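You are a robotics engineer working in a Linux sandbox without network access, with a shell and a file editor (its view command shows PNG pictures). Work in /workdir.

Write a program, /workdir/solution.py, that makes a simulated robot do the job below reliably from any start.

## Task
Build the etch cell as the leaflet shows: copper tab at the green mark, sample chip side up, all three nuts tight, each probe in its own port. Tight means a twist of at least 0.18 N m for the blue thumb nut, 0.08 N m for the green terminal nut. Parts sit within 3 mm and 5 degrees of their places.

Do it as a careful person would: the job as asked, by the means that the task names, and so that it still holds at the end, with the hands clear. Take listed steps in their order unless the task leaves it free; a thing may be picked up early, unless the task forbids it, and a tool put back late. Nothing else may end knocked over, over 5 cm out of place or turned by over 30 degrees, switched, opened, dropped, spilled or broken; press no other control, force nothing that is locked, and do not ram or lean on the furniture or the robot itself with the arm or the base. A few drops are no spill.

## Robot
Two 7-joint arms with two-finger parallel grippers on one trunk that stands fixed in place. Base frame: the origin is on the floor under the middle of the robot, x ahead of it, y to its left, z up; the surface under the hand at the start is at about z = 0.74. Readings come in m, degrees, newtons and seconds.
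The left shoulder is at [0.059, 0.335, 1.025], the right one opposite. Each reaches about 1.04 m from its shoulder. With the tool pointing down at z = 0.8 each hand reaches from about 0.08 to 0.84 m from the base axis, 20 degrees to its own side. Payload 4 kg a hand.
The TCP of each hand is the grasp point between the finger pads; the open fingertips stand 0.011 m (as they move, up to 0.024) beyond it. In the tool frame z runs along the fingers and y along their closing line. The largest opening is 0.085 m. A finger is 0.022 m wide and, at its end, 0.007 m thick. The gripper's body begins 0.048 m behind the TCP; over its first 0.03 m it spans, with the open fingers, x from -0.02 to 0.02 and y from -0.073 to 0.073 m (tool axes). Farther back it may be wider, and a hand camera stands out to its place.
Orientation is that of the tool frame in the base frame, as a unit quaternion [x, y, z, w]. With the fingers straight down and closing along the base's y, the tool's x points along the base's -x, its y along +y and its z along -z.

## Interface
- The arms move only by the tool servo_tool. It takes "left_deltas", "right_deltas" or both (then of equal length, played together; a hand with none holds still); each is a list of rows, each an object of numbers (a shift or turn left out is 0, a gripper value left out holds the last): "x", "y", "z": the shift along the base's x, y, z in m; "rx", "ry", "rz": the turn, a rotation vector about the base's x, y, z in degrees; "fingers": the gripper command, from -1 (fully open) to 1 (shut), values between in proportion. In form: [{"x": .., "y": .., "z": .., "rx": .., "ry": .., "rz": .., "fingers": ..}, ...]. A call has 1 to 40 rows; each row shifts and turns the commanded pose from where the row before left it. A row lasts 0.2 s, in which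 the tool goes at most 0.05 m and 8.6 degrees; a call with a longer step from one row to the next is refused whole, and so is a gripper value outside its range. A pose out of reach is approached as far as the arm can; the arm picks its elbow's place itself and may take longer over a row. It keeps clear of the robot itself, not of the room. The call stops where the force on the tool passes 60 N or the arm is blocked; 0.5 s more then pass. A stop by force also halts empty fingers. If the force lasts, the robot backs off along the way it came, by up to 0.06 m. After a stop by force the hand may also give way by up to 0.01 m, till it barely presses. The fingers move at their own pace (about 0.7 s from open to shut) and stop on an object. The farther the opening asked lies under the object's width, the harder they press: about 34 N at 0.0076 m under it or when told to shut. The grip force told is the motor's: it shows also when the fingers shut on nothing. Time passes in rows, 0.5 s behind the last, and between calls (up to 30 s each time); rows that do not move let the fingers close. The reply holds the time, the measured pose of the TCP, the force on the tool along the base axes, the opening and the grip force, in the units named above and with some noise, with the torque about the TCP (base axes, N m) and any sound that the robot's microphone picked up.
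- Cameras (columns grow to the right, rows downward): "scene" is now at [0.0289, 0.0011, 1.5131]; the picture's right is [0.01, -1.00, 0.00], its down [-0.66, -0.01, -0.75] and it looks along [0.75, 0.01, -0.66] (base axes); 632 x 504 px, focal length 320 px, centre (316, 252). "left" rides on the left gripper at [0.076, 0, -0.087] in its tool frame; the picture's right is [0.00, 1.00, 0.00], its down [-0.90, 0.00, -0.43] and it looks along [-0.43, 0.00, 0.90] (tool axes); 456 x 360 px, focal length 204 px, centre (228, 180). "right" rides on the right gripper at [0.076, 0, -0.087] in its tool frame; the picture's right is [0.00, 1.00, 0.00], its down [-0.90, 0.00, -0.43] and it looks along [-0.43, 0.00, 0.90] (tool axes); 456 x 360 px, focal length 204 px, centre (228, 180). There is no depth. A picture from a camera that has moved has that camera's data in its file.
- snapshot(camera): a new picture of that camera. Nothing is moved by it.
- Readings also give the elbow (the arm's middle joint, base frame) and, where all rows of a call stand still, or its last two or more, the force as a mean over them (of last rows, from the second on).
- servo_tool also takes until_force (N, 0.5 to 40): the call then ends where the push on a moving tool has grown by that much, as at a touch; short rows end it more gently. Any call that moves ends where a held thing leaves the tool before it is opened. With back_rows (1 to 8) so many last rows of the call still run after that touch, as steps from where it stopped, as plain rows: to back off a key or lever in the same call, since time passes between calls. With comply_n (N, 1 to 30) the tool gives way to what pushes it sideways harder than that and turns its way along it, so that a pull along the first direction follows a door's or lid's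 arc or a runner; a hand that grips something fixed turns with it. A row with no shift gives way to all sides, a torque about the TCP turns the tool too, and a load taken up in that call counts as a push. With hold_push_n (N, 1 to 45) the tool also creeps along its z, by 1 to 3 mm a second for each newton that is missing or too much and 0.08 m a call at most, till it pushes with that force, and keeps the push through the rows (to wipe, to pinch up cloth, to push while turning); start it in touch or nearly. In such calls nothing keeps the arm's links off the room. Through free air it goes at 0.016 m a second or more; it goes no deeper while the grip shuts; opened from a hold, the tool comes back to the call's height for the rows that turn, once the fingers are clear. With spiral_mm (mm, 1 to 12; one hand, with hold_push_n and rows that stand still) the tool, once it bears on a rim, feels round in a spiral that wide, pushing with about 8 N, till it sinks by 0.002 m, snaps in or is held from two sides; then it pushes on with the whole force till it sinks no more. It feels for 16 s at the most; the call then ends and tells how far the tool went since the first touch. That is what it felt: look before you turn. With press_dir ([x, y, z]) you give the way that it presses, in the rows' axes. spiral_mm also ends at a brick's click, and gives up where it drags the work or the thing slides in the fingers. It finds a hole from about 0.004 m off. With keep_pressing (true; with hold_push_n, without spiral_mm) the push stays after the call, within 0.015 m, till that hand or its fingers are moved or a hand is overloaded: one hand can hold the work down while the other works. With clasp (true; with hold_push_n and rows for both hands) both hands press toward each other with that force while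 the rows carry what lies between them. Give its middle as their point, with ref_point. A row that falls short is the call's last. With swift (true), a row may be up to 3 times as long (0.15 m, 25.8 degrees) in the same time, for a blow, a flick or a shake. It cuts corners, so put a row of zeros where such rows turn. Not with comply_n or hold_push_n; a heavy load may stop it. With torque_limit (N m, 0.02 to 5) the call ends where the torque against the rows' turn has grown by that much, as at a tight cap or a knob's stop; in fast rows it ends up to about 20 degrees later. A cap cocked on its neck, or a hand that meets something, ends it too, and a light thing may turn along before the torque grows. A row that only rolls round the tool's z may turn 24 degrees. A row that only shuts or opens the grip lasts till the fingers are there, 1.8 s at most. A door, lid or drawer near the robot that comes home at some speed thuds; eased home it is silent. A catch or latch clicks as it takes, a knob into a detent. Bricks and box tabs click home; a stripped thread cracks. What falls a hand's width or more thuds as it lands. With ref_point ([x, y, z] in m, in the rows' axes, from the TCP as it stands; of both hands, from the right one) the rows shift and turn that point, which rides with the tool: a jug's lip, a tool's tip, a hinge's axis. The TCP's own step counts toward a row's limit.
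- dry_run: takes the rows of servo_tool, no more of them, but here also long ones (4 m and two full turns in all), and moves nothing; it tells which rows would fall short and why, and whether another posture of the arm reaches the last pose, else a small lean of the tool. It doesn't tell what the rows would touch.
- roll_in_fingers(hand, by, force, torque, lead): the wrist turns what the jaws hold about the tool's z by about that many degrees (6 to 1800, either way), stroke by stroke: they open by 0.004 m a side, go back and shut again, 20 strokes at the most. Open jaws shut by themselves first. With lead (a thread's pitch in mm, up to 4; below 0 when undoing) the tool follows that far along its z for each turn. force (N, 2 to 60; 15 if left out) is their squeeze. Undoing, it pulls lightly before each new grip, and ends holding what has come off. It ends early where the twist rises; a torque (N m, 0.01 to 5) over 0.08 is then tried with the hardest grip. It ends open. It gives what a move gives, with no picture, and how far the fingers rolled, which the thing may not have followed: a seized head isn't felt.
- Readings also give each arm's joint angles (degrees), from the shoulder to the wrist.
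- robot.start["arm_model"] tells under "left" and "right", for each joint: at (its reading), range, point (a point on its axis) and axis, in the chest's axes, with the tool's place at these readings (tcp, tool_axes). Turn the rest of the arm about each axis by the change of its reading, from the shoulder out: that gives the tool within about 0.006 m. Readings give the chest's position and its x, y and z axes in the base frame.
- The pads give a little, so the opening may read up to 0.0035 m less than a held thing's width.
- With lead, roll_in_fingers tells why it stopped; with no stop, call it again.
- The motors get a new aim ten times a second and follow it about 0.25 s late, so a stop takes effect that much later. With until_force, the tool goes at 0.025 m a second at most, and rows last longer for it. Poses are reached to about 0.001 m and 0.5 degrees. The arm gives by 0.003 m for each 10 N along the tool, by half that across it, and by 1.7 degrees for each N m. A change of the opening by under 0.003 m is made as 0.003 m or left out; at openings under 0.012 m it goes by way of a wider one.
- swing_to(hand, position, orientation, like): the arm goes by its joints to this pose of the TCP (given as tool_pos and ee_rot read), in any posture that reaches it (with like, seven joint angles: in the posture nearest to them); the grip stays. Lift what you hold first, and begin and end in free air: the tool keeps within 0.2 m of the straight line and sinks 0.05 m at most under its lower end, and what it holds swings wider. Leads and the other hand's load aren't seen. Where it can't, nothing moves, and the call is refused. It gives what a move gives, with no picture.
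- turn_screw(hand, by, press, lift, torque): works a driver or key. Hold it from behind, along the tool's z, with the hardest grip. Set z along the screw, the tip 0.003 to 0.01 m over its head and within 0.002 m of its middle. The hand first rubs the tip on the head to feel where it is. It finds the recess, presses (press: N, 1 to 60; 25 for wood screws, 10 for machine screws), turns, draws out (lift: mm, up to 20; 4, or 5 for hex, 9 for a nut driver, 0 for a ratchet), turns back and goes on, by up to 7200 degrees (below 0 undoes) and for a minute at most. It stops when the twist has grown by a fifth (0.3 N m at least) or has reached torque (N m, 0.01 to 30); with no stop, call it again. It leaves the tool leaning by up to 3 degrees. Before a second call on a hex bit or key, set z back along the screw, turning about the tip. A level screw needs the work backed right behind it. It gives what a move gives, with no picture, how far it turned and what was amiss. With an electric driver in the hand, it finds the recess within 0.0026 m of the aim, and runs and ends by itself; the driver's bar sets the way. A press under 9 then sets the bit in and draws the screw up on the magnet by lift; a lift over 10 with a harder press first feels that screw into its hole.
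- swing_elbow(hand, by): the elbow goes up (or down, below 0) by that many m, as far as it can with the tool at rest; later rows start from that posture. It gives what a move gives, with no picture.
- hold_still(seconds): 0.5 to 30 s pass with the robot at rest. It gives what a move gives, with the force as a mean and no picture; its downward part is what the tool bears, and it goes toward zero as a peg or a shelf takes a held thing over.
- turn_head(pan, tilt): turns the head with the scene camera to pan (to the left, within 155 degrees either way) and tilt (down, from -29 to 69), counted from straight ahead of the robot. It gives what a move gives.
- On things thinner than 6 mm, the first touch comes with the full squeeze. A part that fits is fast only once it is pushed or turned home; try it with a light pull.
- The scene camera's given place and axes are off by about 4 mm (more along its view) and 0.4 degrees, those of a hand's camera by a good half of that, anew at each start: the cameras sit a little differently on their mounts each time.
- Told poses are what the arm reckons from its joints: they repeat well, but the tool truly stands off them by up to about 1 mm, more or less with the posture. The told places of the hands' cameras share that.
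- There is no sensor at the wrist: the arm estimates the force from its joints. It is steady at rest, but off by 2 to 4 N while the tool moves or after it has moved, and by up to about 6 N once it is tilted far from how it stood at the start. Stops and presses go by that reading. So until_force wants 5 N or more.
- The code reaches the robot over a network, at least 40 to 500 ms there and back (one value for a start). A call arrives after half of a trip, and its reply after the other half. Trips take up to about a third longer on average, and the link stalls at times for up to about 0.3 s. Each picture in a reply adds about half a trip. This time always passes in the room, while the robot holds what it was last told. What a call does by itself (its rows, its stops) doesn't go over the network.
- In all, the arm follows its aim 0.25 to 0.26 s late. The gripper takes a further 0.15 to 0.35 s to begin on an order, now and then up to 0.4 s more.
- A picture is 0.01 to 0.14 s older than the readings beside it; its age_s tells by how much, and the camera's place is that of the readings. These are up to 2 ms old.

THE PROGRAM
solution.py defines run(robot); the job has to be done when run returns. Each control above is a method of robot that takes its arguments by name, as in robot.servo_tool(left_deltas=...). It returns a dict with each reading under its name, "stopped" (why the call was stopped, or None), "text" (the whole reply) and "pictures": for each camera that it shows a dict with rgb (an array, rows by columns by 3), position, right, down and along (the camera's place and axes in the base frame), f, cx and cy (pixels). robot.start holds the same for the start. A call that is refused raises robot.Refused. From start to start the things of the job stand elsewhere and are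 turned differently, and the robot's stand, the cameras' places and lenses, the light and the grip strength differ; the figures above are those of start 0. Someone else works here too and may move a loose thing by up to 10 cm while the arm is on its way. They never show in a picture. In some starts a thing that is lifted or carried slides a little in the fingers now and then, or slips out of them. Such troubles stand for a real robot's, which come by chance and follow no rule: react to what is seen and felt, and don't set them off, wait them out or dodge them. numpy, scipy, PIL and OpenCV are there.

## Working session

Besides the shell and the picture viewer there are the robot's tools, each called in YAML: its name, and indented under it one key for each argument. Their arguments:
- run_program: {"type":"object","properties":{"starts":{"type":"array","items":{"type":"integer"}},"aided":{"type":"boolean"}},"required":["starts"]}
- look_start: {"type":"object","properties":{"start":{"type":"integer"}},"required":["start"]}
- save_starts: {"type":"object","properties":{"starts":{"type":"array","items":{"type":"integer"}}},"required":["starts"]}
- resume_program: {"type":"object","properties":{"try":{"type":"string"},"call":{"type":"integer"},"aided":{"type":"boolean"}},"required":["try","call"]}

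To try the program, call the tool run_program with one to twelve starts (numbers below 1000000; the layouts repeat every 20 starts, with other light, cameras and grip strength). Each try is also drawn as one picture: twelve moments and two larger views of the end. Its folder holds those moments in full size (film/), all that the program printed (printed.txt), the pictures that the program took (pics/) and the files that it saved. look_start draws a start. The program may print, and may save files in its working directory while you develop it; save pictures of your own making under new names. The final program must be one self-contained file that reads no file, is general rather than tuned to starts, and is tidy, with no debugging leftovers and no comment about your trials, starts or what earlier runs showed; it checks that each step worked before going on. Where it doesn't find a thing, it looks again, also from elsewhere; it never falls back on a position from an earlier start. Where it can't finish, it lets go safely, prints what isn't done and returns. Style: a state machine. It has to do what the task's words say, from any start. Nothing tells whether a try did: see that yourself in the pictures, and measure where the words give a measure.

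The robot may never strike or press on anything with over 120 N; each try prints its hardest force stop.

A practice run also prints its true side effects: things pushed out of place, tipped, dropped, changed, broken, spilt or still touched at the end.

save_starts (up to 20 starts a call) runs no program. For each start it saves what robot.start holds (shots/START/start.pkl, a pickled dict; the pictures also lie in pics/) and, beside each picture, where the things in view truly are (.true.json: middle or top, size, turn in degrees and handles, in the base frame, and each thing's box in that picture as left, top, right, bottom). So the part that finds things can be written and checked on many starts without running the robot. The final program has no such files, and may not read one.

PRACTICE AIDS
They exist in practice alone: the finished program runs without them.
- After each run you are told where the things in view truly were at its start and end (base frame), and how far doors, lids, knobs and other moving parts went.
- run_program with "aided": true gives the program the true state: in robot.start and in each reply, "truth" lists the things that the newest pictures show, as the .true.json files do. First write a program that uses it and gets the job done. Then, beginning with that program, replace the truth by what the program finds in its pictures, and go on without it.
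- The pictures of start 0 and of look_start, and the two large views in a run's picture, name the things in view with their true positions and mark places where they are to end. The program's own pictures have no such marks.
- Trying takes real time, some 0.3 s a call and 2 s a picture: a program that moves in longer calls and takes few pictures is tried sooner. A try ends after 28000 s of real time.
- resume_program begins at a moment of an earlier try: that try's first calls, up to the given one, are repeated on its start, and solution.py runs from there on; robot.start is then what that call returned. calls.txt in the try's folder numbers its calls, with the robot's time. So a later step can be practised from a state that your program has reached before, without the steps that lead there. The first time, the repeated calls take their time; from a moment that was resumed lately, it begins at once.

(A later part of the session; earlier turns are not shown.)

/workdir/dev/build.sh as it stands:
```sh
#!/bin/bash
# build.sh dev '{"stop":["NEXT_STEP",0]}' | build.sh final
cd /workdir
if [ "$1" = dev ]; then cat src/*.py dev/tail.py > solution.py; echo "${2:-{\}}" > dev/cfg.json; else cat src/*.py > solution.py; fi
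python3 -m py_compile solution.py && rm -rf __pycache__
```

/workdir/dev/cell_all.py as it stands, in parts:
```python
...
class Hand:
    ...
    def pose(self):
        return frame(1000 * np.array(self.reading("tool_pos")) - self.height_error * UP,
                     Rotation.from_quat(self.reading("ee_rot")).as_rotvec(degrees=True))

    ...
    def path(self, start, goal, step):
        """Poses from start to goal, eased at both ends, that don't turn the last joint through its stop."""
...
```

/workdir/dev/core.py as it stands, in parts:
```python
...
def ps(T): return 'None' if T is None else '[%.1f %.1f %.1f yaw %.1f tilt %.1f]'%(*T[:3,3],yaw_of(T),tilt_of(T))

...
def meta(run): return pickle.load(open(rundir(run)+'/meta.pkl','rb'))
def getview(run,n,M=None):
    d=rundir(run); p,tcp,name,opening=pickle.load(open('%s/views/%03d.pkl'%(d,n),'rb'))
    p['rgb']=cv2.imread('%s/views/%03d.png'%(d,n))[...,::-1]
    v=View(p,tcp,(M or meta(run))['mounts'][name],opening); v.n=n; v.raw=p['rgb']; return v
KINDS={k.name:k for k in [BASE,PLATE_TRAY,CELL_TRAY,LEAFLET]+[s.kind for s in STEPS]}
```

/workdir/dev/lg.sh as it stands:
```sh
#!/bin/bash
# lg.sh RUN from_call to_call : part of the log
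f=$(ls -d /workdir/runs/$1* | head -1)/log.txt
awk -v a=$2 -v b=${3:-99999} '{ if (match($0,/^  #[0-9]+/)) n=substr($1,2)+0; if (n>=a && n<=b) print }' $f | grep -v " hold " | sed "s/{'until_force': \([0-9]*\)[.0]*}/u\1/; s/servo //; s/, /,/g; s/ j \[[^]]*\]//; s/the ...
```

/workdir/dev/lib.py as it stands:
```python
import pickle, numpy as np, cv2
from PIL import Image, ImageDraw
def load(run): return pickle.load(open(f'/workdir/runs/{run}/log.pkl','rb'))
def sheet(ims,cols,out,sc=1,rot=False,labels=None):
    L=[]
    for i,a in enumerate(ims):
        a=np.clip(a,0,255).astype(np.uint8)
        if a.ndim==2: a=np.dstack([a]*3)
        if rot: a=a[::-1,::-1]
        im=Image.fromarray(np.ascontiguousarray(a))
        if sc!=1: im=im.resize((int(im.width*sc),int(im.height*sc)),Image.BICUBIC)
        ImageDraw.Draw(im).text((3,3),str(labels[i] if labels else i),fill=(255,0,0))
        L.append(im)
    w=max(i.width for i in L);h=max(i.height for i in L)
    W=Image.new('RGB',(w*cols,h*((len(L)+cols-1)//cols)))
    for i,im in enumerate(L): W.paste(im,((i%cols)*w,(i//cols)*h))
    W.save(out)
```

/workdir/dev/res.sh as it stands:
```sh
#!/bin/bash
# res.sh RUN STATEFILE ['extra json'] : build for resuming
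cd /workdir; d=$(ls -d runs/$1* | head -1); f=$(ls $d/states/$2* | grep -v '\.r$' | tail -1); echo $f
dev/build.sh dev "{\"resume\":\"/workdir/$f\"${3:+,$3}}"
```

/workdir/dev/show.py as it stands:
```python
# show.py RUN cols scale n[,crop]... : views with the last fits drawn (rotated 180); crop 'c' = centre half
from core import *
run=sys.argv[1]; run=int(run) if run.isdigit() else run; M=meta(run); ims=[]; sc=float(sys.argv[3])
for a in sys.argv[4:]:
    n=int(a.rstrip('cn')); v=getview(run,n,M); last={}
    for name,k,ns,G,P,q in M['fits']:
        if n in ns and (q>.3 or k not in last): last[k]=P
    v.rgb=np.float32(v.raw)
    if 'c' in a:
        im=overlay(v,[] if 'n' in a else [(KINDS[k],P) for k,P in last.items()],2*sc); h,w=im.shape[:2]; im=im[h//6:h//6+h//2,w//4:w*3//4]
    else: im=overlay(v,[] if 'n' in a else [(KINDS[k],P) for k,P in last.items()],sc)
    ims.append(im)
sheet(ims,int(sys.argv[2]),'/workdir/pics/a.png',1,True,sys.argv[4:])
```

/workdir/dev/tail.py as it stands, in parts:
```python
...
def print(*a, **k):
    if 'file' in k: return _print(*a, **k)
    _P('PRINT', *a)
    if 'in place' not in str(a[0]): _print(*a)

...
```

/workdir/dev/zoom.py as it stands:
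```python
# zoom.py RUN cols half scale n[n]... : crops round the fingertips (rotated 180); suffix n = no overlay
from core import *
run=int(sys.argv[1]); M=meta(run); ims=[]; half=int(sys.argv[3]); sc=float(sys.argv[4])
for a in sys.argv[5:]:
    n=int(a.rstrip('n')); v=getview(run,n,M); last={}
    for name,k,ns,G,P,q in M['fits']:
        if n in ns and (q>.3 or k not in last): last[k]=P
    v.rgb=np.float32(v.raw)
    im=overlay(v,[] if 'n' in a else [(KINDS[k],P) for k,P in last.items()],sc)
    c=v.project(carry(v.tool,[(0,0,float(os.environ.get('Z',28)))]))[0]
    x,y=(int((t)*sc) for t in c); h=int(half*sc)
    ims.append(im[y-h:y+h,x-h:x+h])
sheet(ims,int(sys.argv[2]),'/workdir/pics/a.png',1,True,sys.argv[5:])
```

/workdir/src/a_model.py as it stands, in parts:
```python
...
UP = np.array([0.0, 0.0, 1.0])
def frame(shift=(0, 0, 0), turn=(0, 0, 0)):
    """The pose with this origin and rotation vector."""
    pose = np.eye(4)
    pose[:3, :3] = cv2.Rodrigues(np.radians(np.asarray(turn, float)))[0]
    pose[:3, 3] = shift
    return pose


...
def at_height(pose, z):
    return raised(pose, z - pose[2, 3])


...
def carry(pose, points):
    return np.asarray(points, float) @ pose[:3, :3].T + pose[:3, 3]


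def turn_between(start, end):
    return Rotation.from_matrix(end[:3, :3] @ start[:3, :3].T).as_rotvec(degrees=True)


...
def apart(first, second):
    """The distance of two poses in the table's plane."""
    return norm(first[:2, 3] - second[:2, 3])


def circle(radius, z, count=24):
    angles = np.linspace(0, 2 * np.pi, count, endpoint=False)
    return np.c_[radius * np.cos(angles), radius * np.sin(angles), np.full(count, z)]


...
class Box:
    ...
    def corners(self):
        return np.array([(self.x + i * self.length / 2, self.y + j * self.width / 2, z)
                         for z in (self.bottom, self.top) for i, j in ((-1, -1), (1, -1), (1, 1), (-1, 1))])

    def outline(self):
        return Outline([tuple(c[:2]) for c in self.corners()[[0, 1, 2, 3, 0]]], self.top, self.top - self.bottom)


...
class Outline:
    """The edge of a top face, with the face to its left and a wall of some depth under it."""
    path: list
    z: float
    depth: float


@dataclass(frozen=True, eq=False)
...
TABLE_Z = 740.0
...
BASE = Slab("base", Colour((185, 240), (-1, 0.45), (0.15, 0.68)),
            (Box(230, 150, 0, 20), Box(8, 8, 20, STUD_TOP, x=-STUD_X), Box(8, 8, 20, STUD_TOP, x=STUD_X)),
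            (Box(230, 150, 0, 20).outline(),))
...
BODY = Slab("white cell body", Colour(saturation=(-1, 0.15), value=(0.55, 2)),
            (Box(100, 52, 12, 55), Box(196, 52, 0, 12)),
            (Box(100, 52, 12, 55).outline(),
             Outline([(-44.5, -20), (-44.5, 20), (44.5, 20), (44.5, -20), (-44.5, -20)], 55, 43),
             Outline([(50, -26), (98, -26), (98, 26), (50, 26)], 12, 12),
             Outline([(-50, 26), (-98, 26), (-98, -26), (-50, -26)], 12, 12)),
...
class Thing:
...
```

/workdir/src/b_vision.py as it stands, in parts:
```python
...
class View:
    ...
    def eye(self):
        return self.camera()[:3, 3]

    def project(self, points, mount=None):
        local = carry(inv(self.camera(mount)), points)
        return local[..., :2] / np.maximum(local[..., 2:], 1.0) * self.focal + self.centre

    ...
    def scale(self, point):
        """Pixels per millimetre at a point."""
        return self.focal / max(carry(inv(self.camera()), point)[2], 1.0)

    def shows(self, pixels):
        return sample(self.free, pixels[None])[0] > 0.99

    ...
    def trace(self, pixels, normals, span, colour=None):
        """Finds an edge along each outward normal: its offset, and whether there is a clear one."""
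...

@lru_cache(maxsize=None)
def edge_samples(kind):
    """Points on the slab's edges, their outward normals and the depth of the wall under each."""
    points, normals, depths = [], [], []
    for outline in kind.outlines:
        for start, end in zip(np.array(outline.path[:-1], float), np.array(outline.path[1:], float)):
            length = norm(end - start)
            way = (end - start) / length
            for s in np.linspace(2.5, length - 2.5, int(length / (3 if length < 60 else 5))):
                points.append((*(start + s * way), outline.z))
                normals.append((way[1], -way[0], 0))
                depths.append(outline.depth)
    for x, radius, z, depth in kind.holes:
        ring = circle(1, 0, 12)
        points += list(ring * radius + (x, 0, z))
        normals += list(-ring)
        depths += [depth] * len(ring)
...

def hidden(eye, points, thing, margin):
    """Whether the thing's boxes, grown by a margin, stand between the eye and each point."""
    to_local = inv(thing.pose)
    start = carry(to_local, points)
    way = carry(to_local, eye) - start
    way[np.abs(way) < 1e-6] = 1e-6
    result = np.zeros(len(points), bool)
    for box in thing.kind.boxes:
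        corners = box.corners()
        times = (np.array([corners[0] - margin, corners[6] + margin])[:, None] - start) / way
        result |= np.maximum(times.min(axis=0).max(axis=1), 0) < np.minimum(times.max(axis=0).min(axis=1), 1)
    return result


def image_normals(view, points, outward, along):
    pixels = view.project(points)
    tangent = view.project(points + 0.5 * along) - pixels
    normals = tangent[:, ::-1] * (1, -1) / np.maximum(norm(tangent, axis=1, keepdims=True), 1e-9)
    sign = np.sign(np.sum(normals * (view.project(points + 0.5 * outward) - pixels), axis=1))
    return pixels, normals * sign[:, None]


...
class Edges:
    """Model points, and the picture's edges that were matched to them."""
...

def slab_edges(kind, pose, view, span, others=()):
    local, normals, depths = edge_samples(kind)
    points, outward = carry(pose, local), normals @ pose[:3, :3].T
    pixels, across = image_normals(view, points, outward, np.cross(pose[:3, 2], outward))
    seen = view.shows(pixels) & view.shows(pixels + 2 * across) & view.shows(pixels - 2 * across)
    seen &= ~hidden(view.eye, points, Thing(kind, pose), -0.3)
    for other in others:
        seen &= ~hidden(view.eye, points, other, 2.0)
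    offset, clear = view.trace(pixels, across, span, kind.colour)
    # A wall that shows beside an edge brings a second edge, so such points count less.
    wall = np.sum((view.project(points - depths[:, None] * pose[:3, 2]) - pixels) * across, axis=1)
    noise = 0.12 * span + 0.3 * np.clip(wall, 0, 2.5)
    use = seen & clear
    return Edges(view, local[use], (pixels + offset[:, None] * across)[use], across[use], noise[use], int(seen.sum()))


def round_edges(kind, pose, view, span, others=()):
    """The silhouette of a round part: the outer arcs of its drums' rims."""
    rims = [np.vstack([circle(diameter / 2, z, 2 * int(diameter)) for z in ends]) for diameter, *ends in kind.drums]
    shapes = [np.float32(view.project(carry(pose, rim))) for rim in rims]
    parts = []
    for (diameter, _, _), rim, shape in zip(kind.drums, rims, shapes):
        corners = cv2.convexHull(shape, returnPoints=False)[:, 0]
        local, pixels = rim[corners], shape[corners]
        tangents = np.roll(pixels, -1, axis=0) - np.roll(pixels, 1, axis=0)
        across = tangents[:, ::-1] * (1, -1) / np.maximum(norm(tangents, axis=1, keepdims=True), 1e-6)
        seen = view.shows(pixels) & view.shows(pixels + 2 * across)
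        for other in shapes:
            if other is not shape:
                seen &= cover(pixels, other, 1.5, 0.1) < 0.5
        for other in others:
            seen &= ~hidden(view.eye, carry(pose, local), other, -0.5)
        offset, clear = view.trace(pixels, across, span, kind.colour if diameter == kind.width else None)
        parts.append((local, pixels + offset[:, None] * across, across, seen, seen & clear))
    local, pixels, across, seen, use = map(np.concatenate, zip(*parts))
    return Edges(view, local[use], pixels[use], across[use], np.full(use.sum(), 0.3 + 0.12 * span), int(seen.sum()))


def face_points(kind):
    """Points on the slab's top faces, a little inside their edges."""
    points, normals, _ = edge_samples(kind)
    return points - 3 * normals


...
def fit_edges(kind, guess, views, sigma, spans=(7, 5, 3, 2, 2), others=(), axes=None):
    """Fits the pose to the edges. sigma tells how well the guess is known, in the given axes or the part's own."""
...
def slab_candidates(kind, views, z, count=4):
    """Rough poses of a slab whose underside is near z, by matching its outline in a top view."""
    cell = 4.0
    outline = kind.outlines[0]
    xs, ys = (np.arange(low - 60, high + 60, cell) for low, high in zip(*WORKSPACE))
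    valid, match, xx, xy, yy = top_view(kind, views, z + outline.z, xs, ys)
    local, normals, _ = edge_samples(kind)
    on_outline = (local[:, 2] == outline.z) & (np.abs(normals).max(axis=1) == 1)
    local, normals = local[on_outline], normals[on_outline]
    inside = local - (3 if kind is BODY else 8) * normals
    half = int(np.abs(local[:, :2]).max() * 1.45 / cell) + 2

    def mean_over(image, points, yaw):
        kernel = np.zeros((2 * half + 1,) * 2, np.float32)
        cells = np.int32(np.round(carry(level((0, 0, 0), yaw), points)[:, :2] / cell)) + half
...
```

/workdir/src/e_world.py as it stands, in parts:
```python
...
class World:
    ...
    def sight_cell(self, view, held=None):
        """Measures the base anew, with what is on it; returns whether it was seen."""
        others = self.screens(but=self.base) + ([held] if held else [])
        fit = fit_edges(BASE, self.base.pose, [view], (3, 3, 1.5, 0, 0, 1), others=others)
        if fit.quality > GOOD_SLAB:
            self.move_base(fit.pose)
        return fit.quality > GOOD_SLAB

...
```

resume_program:
  try: "010_start2"
  call: 247

```text
start 2: the program ran to its end; ended at 537 s after 54 calls; force stops 0; side effects: w cell washer0 is still touched; picture: runs/012_start2/film.png
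truly, at the start (base frame, m): etch cell base middle [0.676, -0.035, 0.779], turned -85.0 degrees; copper contact plate middle [0.564, 0.269, 0.765], turned -90.0 degrees; beige sample plate middle [0.665, 0.269, 0.761], turned -90.0 degrees; purple chip sample middle [0.518, 0.189, 0.753], turned -90.0 degrees; black seal plate middle [0.743, 0.27, 0.758], turned -90.0 degrees; white cell body middle [0.685, -0.295, 0.775], turned -90.0 degrees; orange spacer ring middle [0.509, -0.259, 0.75], turned 151.0 degrees; orange spacer ring middle [0.611, -0.389, 0.75], turned 65.0 degrees; grey cell lid middle [0.595, -0.233, 0.756], turned -90.0 degrees; red counter electrode middle [0.762, -0.317, 0.787], turned -90.0 degrees; blue reference electrode middle [0.762, -0.229, 0.787], turned -90.0 degrees; black heat probe middle [0.762, -0.361, 0.787], turned -90.0 degrees; yellow gas tube middle [0.762, -0.273, 0.787], turned -90.0 degrees; blue thumb nut middle [0.535, -0.323, 0.756], turned 90.0 degrees; blue thumb nut middle [0.559, -0.39, 0.756], turned 135.0 degrees; green terminal nut middle [0.518, 0.349, 0.756], turned 90.0 degrees
truly, at the end (base frame, m): etch cell base middle [0.676, -0.035, 0.779], turned -85.0 degrees; copper contact plate middle [0.652, -0.038, 0.77], turned -85.0 degrees; beige sample plate middle [0.676, -0.034, 0.771], turned -85.0 degrees; black seal plate middle [0.676, -0.035, 0.778], turned -85.0 degrees; white cell body middle [0.676, -0.035, 0.809], turned -85.0 degrees; orange spacer ring middle [0.669, 0.055, 0.834], turned -141.0 degrees; grey cell lid middle [0.595, -0.233, 0.756], turned -90.0 degrees; blue thumb nut middle [0.535, -0.323, 0.756], turned 90.0 degrees; blue thumb nut middle [0.559, -0.39, 0.756], turned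 135.0 degrees; green terminal nut middle [0.518, 0.349, 0.756], turned 90.0 degrees; plate parts board middle [0.633, 0.269, 0.748], turned -90.0 degrees; etch cell leaflet middle [0.911, -0.046, 0.873], turned -87.0 degrees; probe parts board middle [0.64, -0.295, 0.767], turned -90.0 degrees
orange ring: it did not go in
orange ring: it did not go in
orange ring: it did not go in
orange ring: it does not go in
steps done 5 calls 301 real 153
```

```bash
cd /workdir && dev/lg.sh 012 247 301 150| grep -v "n1  pos" | head -70; cd dev; python3 zoom.py 12 4 42 3 265 268 271 274 277 280 284 287
```

```text
  #249 t447 r n11  pos [516.5,-252.6,881.4] F [0.4,0.6,0.2] open 85.2 gf 0 
  #252 t453 r n18  pos [502.5,-252.1,881.3] F [0.5,0.0,1.9] open 85.2 gf 0 
    edge cell tray [251,254] q0.64 [642.1 -296.7 740.0 y-89.1 t0.0] d(1.58 1.05 0.00 | 0.0 0.0 1.0)
    any orange ring [251,254] q0.90 [509.5 -259.0 748.6 y0.0 t0.0] d(0.03 0.32 0.59 | 0.0 0.0 0.0)
== CHOOSE orange ring call 254 real 10
  #255 dry every row is in reach
== PICK orange ring call 255 real 13
    plan right seat grip (4.00 0.00 -25.61 | 0.0 5.0 0.0) take [513.5 -259.0 773.6 y180.0 t5.0] leave [669.9 53.9 818.2 y-100.0 t5.0]
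  #257 t466 r n32  pos [513.4,-258.7,806.2] F [-0.1,-0.5,1.5] open 32.0 gf 0 
    round orange ring [259] q0.90 [509.5 -259.1 748.0 y180.0 t0.0] d(-0.00 0.15 0.00 | 0.0 0.0 0.0)
  #260 t470 r n7 u7 pos [514.0,-259.0,778.9] F [0.8,-1.1,1.3] open 32.0 gf 0 
  #261 t472 r n4 u7 pos [513.7,-259.1,773.9] F [0.5,-1.0,2.1] open 32.0 gf 0 
  #263 t476 r n7  pos [513.9,-259.4,829.2] F [-0.2,-0.9,0.6] open 22.0 gf 21 
    edge orange ring [265] q1.00 [509.6 -259.3 802.6 y-180.0 t0.2] d(-0.04 0.00 0.00 | 0.0 -0.0 0.0)
== ALIGN orange ring call 265 real 36
  #266 t483 r n24  pos [670.0,54.7,880.9] F [1.3,-3.5,1.8] open 22.0 gf 22 
    edge orange ring [268] q1.00 [669.3 50.1 854.8 y-100.2 t0.1] d(-0.01 0.01 0.00 | 0.0 -0.0 0.0)
    edge base [268] q0.97 [676.9 -33.2 739.4 y-84.9 t0.0] d(-2.47 0.39 -0.21 | 0.0 0.0 0.0)
  #269 t488 r n8 u7 pos [669.9,56.7,850.3] F [1.6,0.5,0.7] open 22.0 gf 22 
    edge orange ring [271] q1.00 [669.2 52.2 823.9 y-99.7 t0.0] d(0.02 0.01 -0.00 | 0.0 0.0 -0.0)
    edge base [271] q0.96 [676.5 -32.7 739.6 y-84.9 t0.0] d(-0.57 -0.39 0.23 | 0.0 0.0 -0.0)
== INSERT orange ring call 271 real 55
  #272 t492 r n11 u7 pos [670.5,57.9,841.9] F [3.5,-0.4,6.3] open 22.0 gf 22 
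    edge orange ring [274] q0.92 [669.6 52.8 815.3 y-99.7 t0.2] d(1.06 0.02 -0.09 | 0.0 -0.0 -0.0)
  #275 t497 r n7 u9 pos [670.5,58.7,833.0] F [2.0,1.4,0.7] open 21.6 gf 22 STOP stopped in row 7 (right hand): force
PRINT orange ring: it did not go in
  #276 t499 r n7 u25 pos [670.0,57.9,855.0] F [-0.4,0.5,0.1] open 21.6 gf 22 
== ALIGN orange ring call 276 real 90
  #277 t501 r n5  pos [669.5,56.8,881.8] F [2.5,-0.2,-0.8] open 21.6 gf 22 
    edge orange ring [279] q0.56 [667.5 47.2 854.9 y-99.7 t0.2] d(4.80 0.02 -0.42 | -0.0 0.0 -0.0)
    edge orange ring [279] q1.00 [667.9 49.0 858.8 y-99.7 t5.1] d(2.98 0.04 3.47 | 0.0 -5.0 -0.0)
    edge base [279] q0.96 [676.6 -33.1 739.5 y-84.9 t0.0] d(0.38 0.12 -0.08 | 0.0 0.0 -0.0)
  #280 t506 r n9 u7 pos [669.8,58.1,847.0] F [0.6,-1.0,-0.6] open 21.6 gf 22 
    edge orange ring [282] q1.00 [668.8 51.9 823.6 y-99.9 t0.3] d(0.00 0.03 -0.00 | 0.0 -0.0 0.0)
    edge base [282] q0.95 [676.6 -33.3 739.3 y-84.9 t0.0] d(0.21 -0.04 -0.20 | 0.0 0.0 0.0)
== INSERT orange ring call 282 real 101
  #283 t511 r n12 u7 pos [670.0,58.2,834.1] F [1.3,-0.3,2.0] open 21.6 gf 22 
    edge orange ring [285] q1.00 [668.9 52.0 810.6 y-99.9 t0.3] d(-0.01 0.02 0.00 | 0.0 -0.0 -0.0)
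  #286 t515 r n6 u9 pos [670.7,58.9,832.5] F [1.5,0.2,2.3] open 21.6 gf 22 STOP stopped in row 5 (right hand): force
PRINT orange ring: it did not go in
  #287 t517 r n7 u25 pos [669.6,58.4,850.8] F [1.4,-0.3,-0.1] open 21.6 gf 22 
== ALIGN orange ring call 287 real 119
  #288 t519 r n5  pos [669.7,58.4,880.4] F [0.8,0.2,1.7] open 21.6 gf 22 
    edge orange ring [290] q1.00 [668.7 52.1 856.9 y-99.9 t0.0] d(0.07 0.02 -0.01 | -0.0 0.0 0.0)
    edge base [290] q1.00 [676.7 -33.6 739.3 y-84.9 t0.0] d(0.30 0.11 0.02 | 0.0 0.0 -0.0)
  #291 t524 r n9 u7 pos [668.9,58.0,845.8] F [1.5,-0.1,2.8] open 21.6 gf 22 
    edge orange ring [293] q1.00 [668.1 51.9 823.2 y-99.9 t0.1] d(0.05 0.02 -0.01 | -0.0 0.0 -0.0)
    edge base [293] q0.95 [676.7 -33.1 739.5 y-84.9 t0.0] d(-0.43 -0.00 0.21 | 0.0 0.0 0.0)
  #294 t526 r n1 u7 pos [670.1,58.4,845.1] F [1.7,0.1,2.1] open 21.6 gf 21 
    edge orange ring [296] q0.96 [669.2 51.9 822.0 y-99.9 t0.0] d(0.01 0.00 -0.00 | -0.0 0.0 -0.0)
    edge base [296] q0.94 [676.8 -33.1 739.4 y-84.9 t0.0] d(-0.02 0.06 -0.09 | 0.0 0.0 -0.0)
== INSERT orange ring call 296 real 135
  #297 t531 r n10 u7 pos [670.1,58.7,833.2] F [0.5,0.0,2.0] open 21.6 gf 23 
    edge orange ring [299] q1.00 [669.2 52.4 810.0 y-99.9 t0.0] d(-0.06 0.02 0.01 | -0.0 -0.0 0.0)
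  #300 t535 r n5 u9 pos [670.8,59.2,832.3] F [1.1,0.1,3.2] open 21.6 gf 22 STOP stopped in row 5 (right hand): force
PRINT orange ring: it did not go in
  #301 t537 r n7 u25 pos [670.0,58.8,851.1] F [2.0,-0.6,0.9] open 21.6 gf 22 
PRINT orange ring: it does not go in
== RECOVER orange ring call 301 real 153Traceback (most recent call last):
  File "/workdir/dev/zoom.py", line 5, in <module>
    n=int(a.rstrip('n')); v=getview(run,n,M); last={}
                            ~~~~~~~^^^^^^^^^
  File "/workdir/dev/core.py", line 22, in getview
    d=rundir(run); p,tcp,name,opening=pickle.load(open('%s/views/%03d.pkl'%(d,n),'rb'))
                                                  ~~~~^^^^^^^^^^^^^^^^^^^^^^^^^^^^^^^^
FileNotFoundError: [Errno 2] No such file or directory: '/workdir/runs/012_start2/views/277.pkl'
```

```bash
cd /workdir/dev; python3 zoom.py 12 4 42 3 268 271 274 279 282 285 296 299; cp ../pics/a.png ../pics/b.png; python3 show.py 12 2 1.2 268 285
```

```text
(no output)
```

View /workdir/pics/b.png

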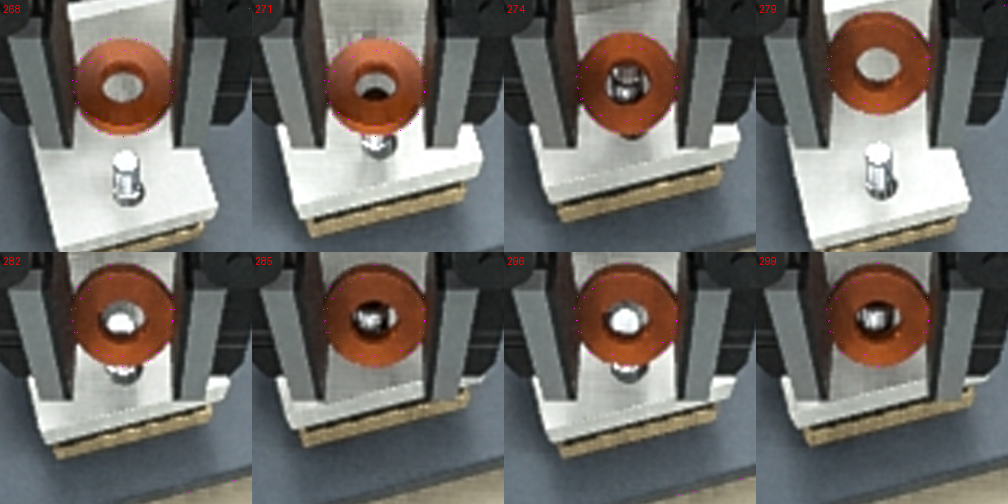

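View /workdir/pics/a.png

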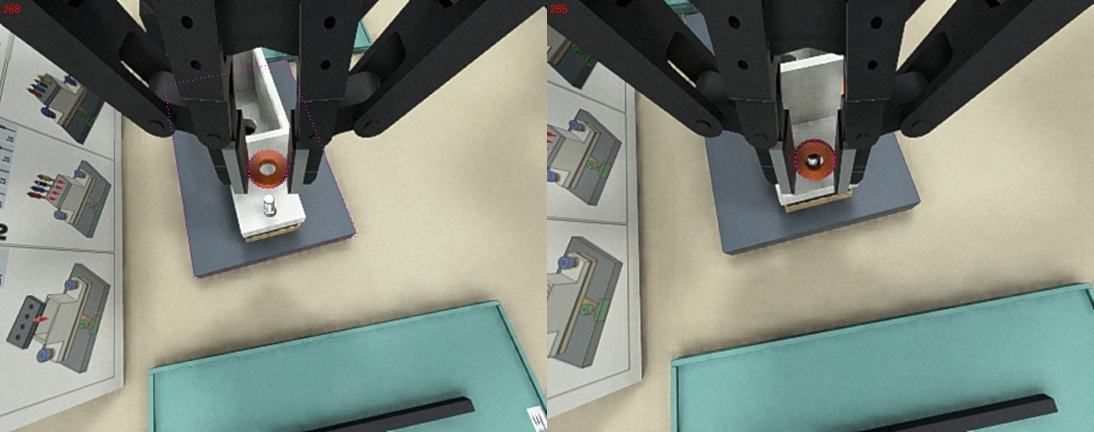

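```bash
cd /workdir && python3 - <<'E'
p='src/a_model.py'; s=open(p).read()
s=s.replace('''    def outline(self):
        return Outline([tuple(c[:2]) for c in self.corners()[[0, 1, 2, 3, 0]]], self.top, self.top - self.bottom)''','''    def outline(self, footed=True):
        return Outline([tuple(c[:2]) for c in self.corners()[[0, 1, 2, 3, 0]]], self.top, self.top - self.bottom, footed)''')
s=s.replace('''    z: float
    depth: float
''','''    z: float
    depth: float
    footed: bool = True     # whether the wall's foot stands out against the background
''')
s=s.replace("(Box(100, 52, 12, 55).outline(),","(Box(100, 52, 12, 55).outline(footed=False),")
s=s.replace("(-44.5, -20)], 55, 43),","(-44.5, -20)], 55, 43, footed=False),")
open(p,'w').write(s)
p='src/b_vision.py'; s=open(p).read()
old=s[s.index("@lru_cache(maxsize=None)\ndef edge_samples"):s.index("def hidden(")]
new='''@lru_cache(maxsize=None)
def edge_samples(kind):
    """Points on the slab's edges, their outward normals, the depth of the wall under each and whether its foot shows."""
    samples = []
    for outline in kind.outlines:
        for start, end in zip(np.array(outline.path[:-1], float), np.array(outline.path[1:], float)):
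            length = norm(end - start)
            way = (end - start) / length
            samples += [((*(start + s * way), outline.z), (way[1], -way[0], 0), outline.depth, outline.footed)
                        for s in np.linspace(2.5, length - 2.5, int(length / (3 if length < 60 else 5)))]
    for x, radius, z, depth in kind.holes:
        samples += [(way * radius + (x, 0, z), -way, depth, False) for way in circle(1, 0, 12)]
    return tuple(map(np.array, zip(*samples)))


'''
s=s.replace(old,new)
old=s[s.index("def slab_edges("):s.index("def round_edges(")]
new='''def slab_edges(kind, pose, view, span, others=()):
    """The slab's silhouette, and the top edges over walls that show wide enough to tell both apart."""
    tops, normals, depths, footed = edge_samples(kind)
    feet, outward = tops - depths[:, None] * UP, normals @ pose[:3, :3].T
    pixels, across = image_normals(view, carry(pose, tops), outward, np.cross(pose[:3, 2], outward))
    wall = np.sum((view.project(carry(pose, feet)) - pixels) * across, axis=1)
    at_foot = footed & (wall > 0)
    at_top = ~at_foot | (wall > 2 * span)
    local, outward = np.vstack([tops[at_top], feet[at_foot]]), np.vstack([outward[at_top], outward[at_foot]])
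    noise = 0.12 * span + np.append(0.3 * np.clip(wall[at_top], 0, 2.5), 0.15 * np.clip(wall[at_foot], 0, 1.5))

    points = carry(pose, local)
    pixels, across = image_normals(view, points, outward, np.cross(pose[:3, 2], outward))
    seen = view.shows(pixels) & view.shows(pixels + 2 * across) & view.shows(pixels - 2 * across)
    seen &= ~hidden(view.eye, points, Thing(kind, pose), -0.3)
    for other in others:
        seen &= ~hidden(view.eye, points, other, 2.0)
    offset, clear = view.trace(pixels, across, span, kind.colour)
    use = seen & clear
    return Edges(view, local[use], (pixels + offset[:, None] * across)[use], across[use], noise[use], int(seen.sum()))


'''
s=s.replace(old,new)
s=s.replace("points, normals, _ = edge_samples(kind)","points, normals, *_ = edge_samples(kind)").replace("local, normals, _ = edge_samples(kind)","local, normals, *_ = edge_samples(kind)")
open(p,'w').write(s)
p='src/e_world.py'; s=open(p).read()
s=s.replace("fit_edges(BASE, self.base.pose, [view], (3, 3, 1.5, 0, 0, 1), others=others)","fit_edges(BASE, at_height(self.base.pose, TABLE_Z), [view], (3, 3, 0.3, 0, 0, 1), others=others)")
open(p,'w').write(s)
E
cd dev; cat > t11.py <<'E'
# replay all single/multi view slab fits of some runs with the present code
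from core import *
def d(a,b):
    x=inv(a)@b; return np.r_[x[:3,3],turn_between(np.eye(4),x)]
for run in map(int,sys.argv[1:]):
    M=meta(run)
    for name,k,ns,G,P,q in M['fits']:
        kind=KINDS[k]
        if not isinstance(kind,Slab) or q<.6 or len(ns)>2: continue
        vs=[getview(run,n,M) for n in ns]
        others=[]
        if kind is BASE:
            others=[Thing(BODY,P@frame((0,0,41)))] if run in (12,) or ns[0]>220 else []
            f=fit_edges(kind,P,vs,(3,3,1.5,0,0,1),others=others)
        else: f=fit_edges(kind,P,vs,(4,4,3,2,2,2))
        print(run,k[:8],ns,'q %.2f->%.2f'%(q,f.quality),ps(f.pose),d(P,f.pose))
E
python3 t11.py 8 10 12 | cut -c1-130
```

```text
8 copper p [58, 61] q 1.00->0.92 [587.2 269.3 755.3 yaw -90.0 tilt 0.2] [-0.04  0.01  0.09 -0.23 -0.06  0.02]
8 copper p [66] q 0.96->0.88 [587.1 269.2 754.9 yaw -90.0 tilt 0.7] [-0.29 -0.06 -1.15 -0.4   0.6  -0.07]
8 copper p [72] q 1.00->1.00 [587.3 269.5 809.5 yaw -89.8 tilt 0.5] [-0.17 -0.   -0.04  0.07 -0.06 -0.  ]
8 copper p [75] q 0.90->0.97 [676.9 -35.5 844.2 yaw -84.8 tilt 0.3] [-0.59  0.05 -0.37  0.67 -0.05 -0.01]
8 base [75] q 0.97->0.78 [675.6 -35.9 738.8 yaw -85.0 tilt 0.0] [-0.   -0.01  0.02  0.    0.    0.01]
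8 copper p [78] q 0.90->1.00 [676.0 -35.7 822.8 yaw -85.2 tilt 0.3] [-0.27  0.01 -0.1   0.17 -0.08 -0.01]
8 base [78] q 0.91->0.79 [675.7 -34.3 738.7 yaw -85.0 tilt 0.0] [-1.63 -0.01 -0.01  0.    0.    0.02]
8 copper p [81] q 0.89->0.99 [676.1 -35.9 809.8 yaw -84.7 tilt 0.2] [-0.23  0.   -0.08  0.05 -0.07 -0.01]
8 base [89] q 0.98->0.98 [675.7 -34.9 738.9 yaw -85.0 tilt 0.0] [-0.03 -0.    0.    0.    0.   -0.  ]
8 copper p [89] q 0.94->0.96 [675.3 -35.8 759.5 yaw -85.0 tilt 0.9] [-0.02 -0.    0.02  0.04 -0.03  0.  ]
8 beige sa [93, 96] q 1.00->0.90 [664.3 269.2 755.2 yaw 90.0 tilt 0.1] [ 0.01  0.04  0.09  0.03  0.03 -0.  ]
8 beige sa [101] q 1.00->1.00 [664.1 269.1 755.4 yaw 90.0 tilt 0.2] [-0.12 -0.02 -0.63 -0.09 -0.23  0.01]
8 beige sa [107] q 0.99->0.99 [664.2 269.3 809.0 yaw 90.3 tilt 0.5] [ 0.    0.02  0.    0.2   0.01 -0.  ]
8 beige sa [110] q 0.98->0.98 [676.0 -35.1 857.2 yaw 95.0 tilt 0.6] [-0. -0. -0. -0.  0. -0.]
8 base [110] q 0.97->0.72 [675.8 -35.3 738.9 yaw -85.0 tilt 0.0] [ 0.   -0.02  0.12  0.    0.    0.  ]
8 beige sa [113] q 0.99->0.99 [675.3 -35.8 822.8 yaw 95.0 tilt 0.1] [-0.    0.    0.    0.02 -0.01 -0.  ]
8 base [113] q 0.95->0.75 [675.6 -35.2 738.8 yaw -84.9 tilt 0.0] [-0.01 -0.01  0.04  0.    0.    0.  ]
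8 beige sa [116] q 0.97->0.97 [675.5 -36.0 810.3 yaw 95.0 tilt 0.2] [ 0.   -0.    0.01 -0.02 -0.    0.  ]
8 base [124] q 1.00->1.00 [675.5 -35.2 739.0 yaw -84.9 tilt 0.0] [-0.02 -0.    0.03  0.    0.    0.01]
8 beige sa [124] q 0.95->0.95 [675.9 -34.7 764.9 yaw 95.0 tilt 0.4] [ 0.   -0.01  0.01 -0.06  0.   -0.  ]
10 base [145] q 1.00->1.00 [675.8 -35.1 739.8 yaw -85.0 tilt 0.0] [-0.   -0.    0.01  0.    0.    0.  ]
10 base [148] q 0.95->0.95 [675.9 -35.1 740.0 yaw -85.0 tilt 0.0] [ 0. -0.  0.  0.  0.  0.]
10 beige sa [148] q 1.00->0.83 [675.5 -35.2 764.7 yaw 94.9 tilt 0.4] [-0.17  0.22 -0.37  0.33 -0.23 -0.15]
10 base [151] q 0.95->0.95 [675.6 -35.1 739.9 yaw -85.0 tilt 0.0] [-0. -0.  0.  0.  0. -0.]
10 beige sa [151] q 1.00->0.90 [675.5 -34.9 765.1 yaw 94.9 tilt 0.4] [ 0.08 -0.03  0.2  -0.35 -0.12 -0.11]
10 base [154] q 0.94->0.94 [675.8 -35.0 739.9 yaw -85.0 tilt 0.0] [ 0. -0. -0.  0.  0.  0.]
10 beige sa [154] q 1.00->0.83 [675.9 -34.8 765.4 yaw 94.9 tilt 0.5] [ 0.1  -0.14  0.49  0.49 -0.2  -0.15]
10 base [157] q 0.94->0.94 [675.8 -35.1 739.8 yaw -85.0 tilt 0.0] [ 0.  0. -0.  0.  0.  0.]
10 beige sa [157] q 1.00->0.88 [676.0 -34.9 765.5 yaw 94.9 tilt 0.6] [ 0.16 -0.23  0.69  0.47 -0.3  -0.2 ]
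10 base [167] q 1.00->1.00 [676.0 -35.1 739.9 yaw -84.9 tilt 0.0] [-0.  0. -0.  0.  0. -0.]
10 black se [171, 174] q 0.99->0.99 [742.4 269.2 756.2 yaw 90.0 tilt 0.6] [ 0.03 -0.02  0.1   0.85  0.09 -0.01]
10 black se [179] q 0.97->0.96 [742.4 269.2 756.4 yaw 90.0 tilt 1.0] [ 0.13 -0.01  0.39 -1.01  0.11  0.01]
10 black se [185] q 0.97->0.96 [742.3 268.7 811.0 yaw 90.1 tilt 1.3] [ 0.05 -0.02 -0.01 -1.09  0.01 -0.01]
10 black se [188] q 0.96->0.96 [675.8 -35.0 847.0 yaw 95.2 tilt 0.6] [ 0.    0.01 -0.    0.24 -0.   -0.  ]
10 base [188] q 0.95->0.75 [675.8 -35.5 739.8 yaw -85.0 tilt 0.0] [-0.06 -0.    0.03  0.    0.    0.  ]
10 black se [191] q 0.96->0.96 [675.8 -35.5 823.5 yaw 95.2 tilt 0.2] [-0.01  0.   -0.    0.05 -0.   -0.  ]
10 base [191] q 0.93->0.71 [675.8 -35.5 739.8 yaw -85.0 tilt 0.0] [ 0.65 -0.    0.07  0.    0.   -0.02]
10 black se [194] q 0.94->0.96 [675.5 -34.3 810.5 yaw 94.7 tilt 0.2] [ 0.    0.   -0.    0.14  0.    0.  ]
10 base [202] q 0.99->0.99 [675.6 -35.3 740.1 yaw -85.0 tilt 0.0] [-0.04 -0.01  0.09  0.    0.    0.  ]
10 black se [202] q 0.94->0.94 [675.8 -35.4 776.3 yaw 95.0 tilt 0.3] [0.   0.   0.01 0.07 0.   0.  ]
10 white ce [207, 210] q 1.00->0.94 [685.9 -295.3 748.6 yaw 89.9 tilt 0.2] [ 0.    0.03  0.03  0.04 -0.01 -0.  ]
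10 white ce [215] q 0.94->0.90 [685.6 -295.2 748.6 yaw 89.9 tilt 0.1] [ 0.03 -0.07  0.58 -0.1   0.03  0.03]
10 white ce [221] q 0.91->0.91 [686.6 -295.2 802.3 yaw 90.0 tilt 0.1] [-0.   -0.01 -0.   -0.   -0.    0.  ]
10 white ce [224] q 0.91->0.92 [675.4 -35.1 840.6 yaw 94.8 tilt 0.3] [-0.   -0.    0.   -0.01  0.   -0.  ]
10 base [224] q 1.00->0.97 [676.8 -36.1 739.4 yaw -85.0 tilt 0.0] [ 0.22  0.01  0.01  0.    0.   -0.01]
10 white ce [227] q 0.91->0.92 [677.2 -35.5 823.3 yaw 94.8 tilt 0.3] [-0. -0.  0. -0.  0.  0.]
10 base [227] q 0.98->0.96 [676.9 -35.8 739.2 yaw -85.0 tilt 0.0] [-0.03 -0.   -0.    0.    0.   -0.  ]
10 white ce [230] q 0.91->0.90 [676.4 -35.8 822.0 yaw 94.8 tilt 0.2] [-0.04 -0.    0.01  0.01 -0.24  0.01]
10 base [230] q 0.99->0.96 [677.1 -35.7 739.2 yaw -85.0 tilt 0.0] [ 0. -0. -0.  0.  0. -0.]
10 white ce [233] q 0.92->0.92 [677.6 -35.8 820.0 yaw 95.3 tilt 0.3] [-0.  0.  0. -0. -0. -0.]
10 base [233] q 0.99->0.94 [677.1 -35.6 739.4 yaw -85.0 tilt 0.0] [-0.   -0.   -0.01  0.    0.   -0.  ]
10 white ce [236] q 0.92->0.92 [676.7 -35.9 818.7 yaw 94.8 tilt 0.2] [-0. -0.  0. -0. -0.  0.]
10 base [236] q 0.96->0.94 [676.9 -35.6 739.1 yaw -84.9 tilt 0.0] [-0.01  0.   -0.02  0.    0.   -0.  ]
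10 white ce [239] q 0.88->0.89 [677.5 -35.6 810.5 yaw 94.8 tilt 0.5] [ 0.02  0.   -0.    0.01  0.14 -0.  ]
10 base [247] q 0.99->0.99 [676.7 -35.7 739.6 yaw -85.0 tilt 0.0] [-0.  0.  0.  0.  0.  0.]
10 white ce [247] q 0.94->0.94 [676.5 -35.6 781.3 yaw 95.4 tilt 0.2] [ 0. -0.  0. -0.  0.  0.]
12 cell tra [251, 254] q 0.64->0.73 [643.3 -297.1 739.2 yaw -89.3 tilt 2.1] [ 0.43  1.26 -0.81 -0.06  2.06 -0.23]
12 base [268] q 0.97->1.00 [677.2 -36.7 739.4 yaw -84.9 tilt 0.0] [ 3.5  -0.04  0.04  0.    0.   -0.03]
12 base [271] q 0.96->1.00 [676.8 -36.9 739.6 yaw -85.0 tilt 0.0] [ 4.2  -0.03  0.02  0.    0.   -0.03]
12 base [279] q 0.96->1.00 [676.9 -36.8 739.5 yaw -84.9 tilt 0.0] [ 3.78 -0.02  0.    0.    0.   -0.01]
12 base [282] q 0.95->1.00 [676.9 -36.8 739.3 yaw -84.9 tilt 0.0] [ 3.52 -0.02  0.02  0.    0.   -0.02]
12 base [290] q 1.00->1.00 [677.0 -36.6 739.4 yaw -84.9 tilt 0.0] [3.09 0.02 0.03 0.   0.   0.01]
12 base [293] q 0.95->1.00 [677.0 -36.7 739.5 yaw -84.9 tilt 0.0] [ 3.62  0.01 -0.01  0.    0.    0.  ]
12 base [296] q 0.94->1.00 [677.1 -36.7 739.4 yaw -84.9 tilt 0.0] [ 3.61 -0.01 -0.02  0.    0.    0.02]
```

```bash
cd /workdir/dev; cat > t12.py <<'E'
from core import *
ims=[];lab=[]
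for run,n,z in ((12,268,1),(12,279,1),(12,290,1),(10,247,1),(10,202,1),(8,124,1),(8,89,1),(10,145,1),(10,167,1),(8,110,1)):
    M=meta(run); v=getview(run,n,M); P=[f for f in M['fits'] if f[2]==[n] and f[1]=='base'][0][4]
    f=fit_edges(BASE,P,[v],(3,3,1.5,0,0,1),others=[Thing(BODY,P@frame((0,0,41)))] if run==12 else [])
    x=min((-86,86),key=lambda x:norm(carry(f.pose,(x,0,78))-v.eye))
    pts=carry(f.pose,np.vstack([circle(3,78,16),circle(4,77,16)])+(x,0,0)); px=v.project(pts); c=np.int32(px.mean(0)); h=12; sc=8
    im=cv2.resize(v.raw[c[1]-h:c[1]+h,c[0]-h:c[0]+h].copy(),None,fx=sc,fy=sc,interpolation=cv2.INTER_CUBIC)
    for i,u in enumerate((px-c+h+.5)*sc-.5): cv2.circle(im,(int(round(u[0])),int(round(u[1]))),1,(255,0,0) if i<16 else (0,200,0),-1)
    ims.append(im); lab.append('%d %.2f'%(n,v.scale(pts[0])))
sheet(ims,5,'/workdir/pics/a.png',1,True,lab)
E
python3 t12.py
```

```text
Traceback (most recent call last):
  File "/workdir/dev/t12.py", line 8, in <module>
    im=cv2.resize(v.raw[c[1]-h:c[1]+h,c[0]-h:c[0]+h].copy(),None,fx=sc,fy=sc,interpolation=cv2.INTER_CUBIC)
cv2.error: OpenCV(4.12.0) /io/opencv/modules/imgproc/src/resize.cpp:4208: error: (-215:Assertion failed) !ssize.empty() in function 'resize'
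```

View /workdir/pics/a.png

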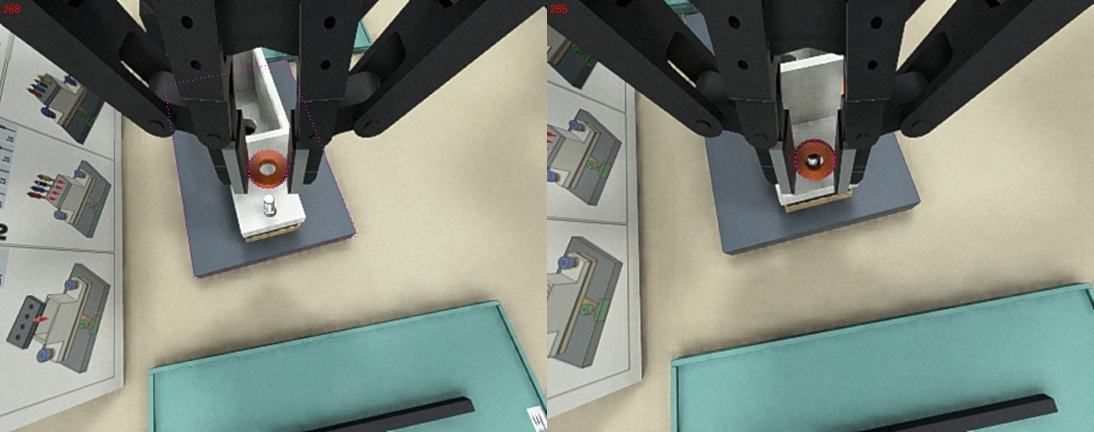

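```bash
cd /workdir/dev; sed -i 's/    im=cv2.resize(v.raw\[/    if c.min()<h or c[1]>360-h: continue\n    im=cv2.resize(v.raw[/' t12.py; python3 t12.py
```

```text
(no output)
```

View /workdir/pics/a.png

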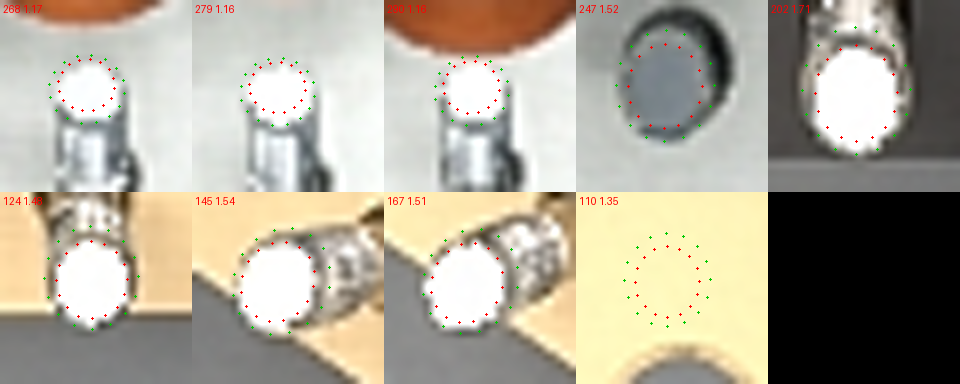

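```bash
cd /workdir; dev/res.sh 012 265_ALIGN
```

```text
runs/012_start2/states/265_ALIGN
```

resume_program:
  try: "012_start2"
  call: 265

```text
start 2: the program ran to its end; ended at 667 s after 104 calls; force stops 0; side effects: w cell nut0 is still touched; picture: runs/013_start2/film.png
truly, at the start (base frame, m): etch cell base middle [0.676, -0.035, 0.779], turned -85.0 degrees; copper contact plate middle [0.564, 0.269, 0.765], turned -90.0 degrees; beige sample plate middle [0.665, 0.269, 0.761], turned -90.0 degrees; purple chip sample middle [0.518, 0.189, 0.753], turned -90.0 degrees; black seal plate middle [0.743, 0.27, 0.758], turned -90.0 degrees; white cell body middle [0.685, -0.295, 0.775], turned -90.0 degrees; orange spacer ring middle [0.509, -0.259, 0.75], turned 151.0 degrees; orange spacer ring middle [0.611, -0.389, 0.75], turned 65.0 degrees; grey cell lid middle [0.595, -0.233, 0.756], turned -90.0 degrees; red counter electrode middle [0.762, -0.317, 0.787], turned -90.0 degrees; blue reference electrode middle [0.762, -0.229, 0.787], turned -90.0 degrees; black heat probe middle [0.762, -0.361, 0.787], turned -90.0 degrees; yellow gas tube middle [0.762, -0.273, 0.787], turned -90.0 degrees; blue thumb nut middle [0.535, -0.323, 0.756], turned 90.0 degrees; blue thumb nut middle [0.559, -0.39, 0.756], turned 135.0 degrees; green terminal nut middle [0.518, 0.349, 0.756], turned 90.0 degrees
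truly, at the end (base frame, m): etch cell base middle [0.676, -0.035, 0.779], turned -85.0 degrees; copper contact plate middle [0.652, -0.038, 0.77], turned -85.0 degrees; beige sample plate middle [0.676, -0.034, 0.771], turned -85.0 degrees; purple chip sample middle [0.676, -0.034, 0.771], turned -55.0 degrees; black seal plate middle [0.676, -0.035, 0.778], turned -85.0 degrees; white cell body middle [0.676, -0.035, 0.809], turned -85.0 degrees; orange spacer ring middle [0.669, 0.05, 0.796], turned -130.0 degrees; grey cell lid middle [0.595, -0.233, 0.756], turned -90.0 degrees; blue thumb nut middle [0.669, 0.05, 0.817], turned 135.0 degrees; blue thumb nut middle [0.559, -0.39, 0.756], turned 135.0 degrees; green terminal nut middle [0.518, 0.349, 0.756], turned 90.0 degrees; plate parts board middle [0.633, 0.269, 0.748], turned -90.0 degrees; etch cell leaflet middle [0.911, -0.046, 0.873], turned -87.0 degrees; probe parts board middle [0.64, -0.295, 0.767], turned -90.0 degrees
steps done 7 calls 369 real 246
```

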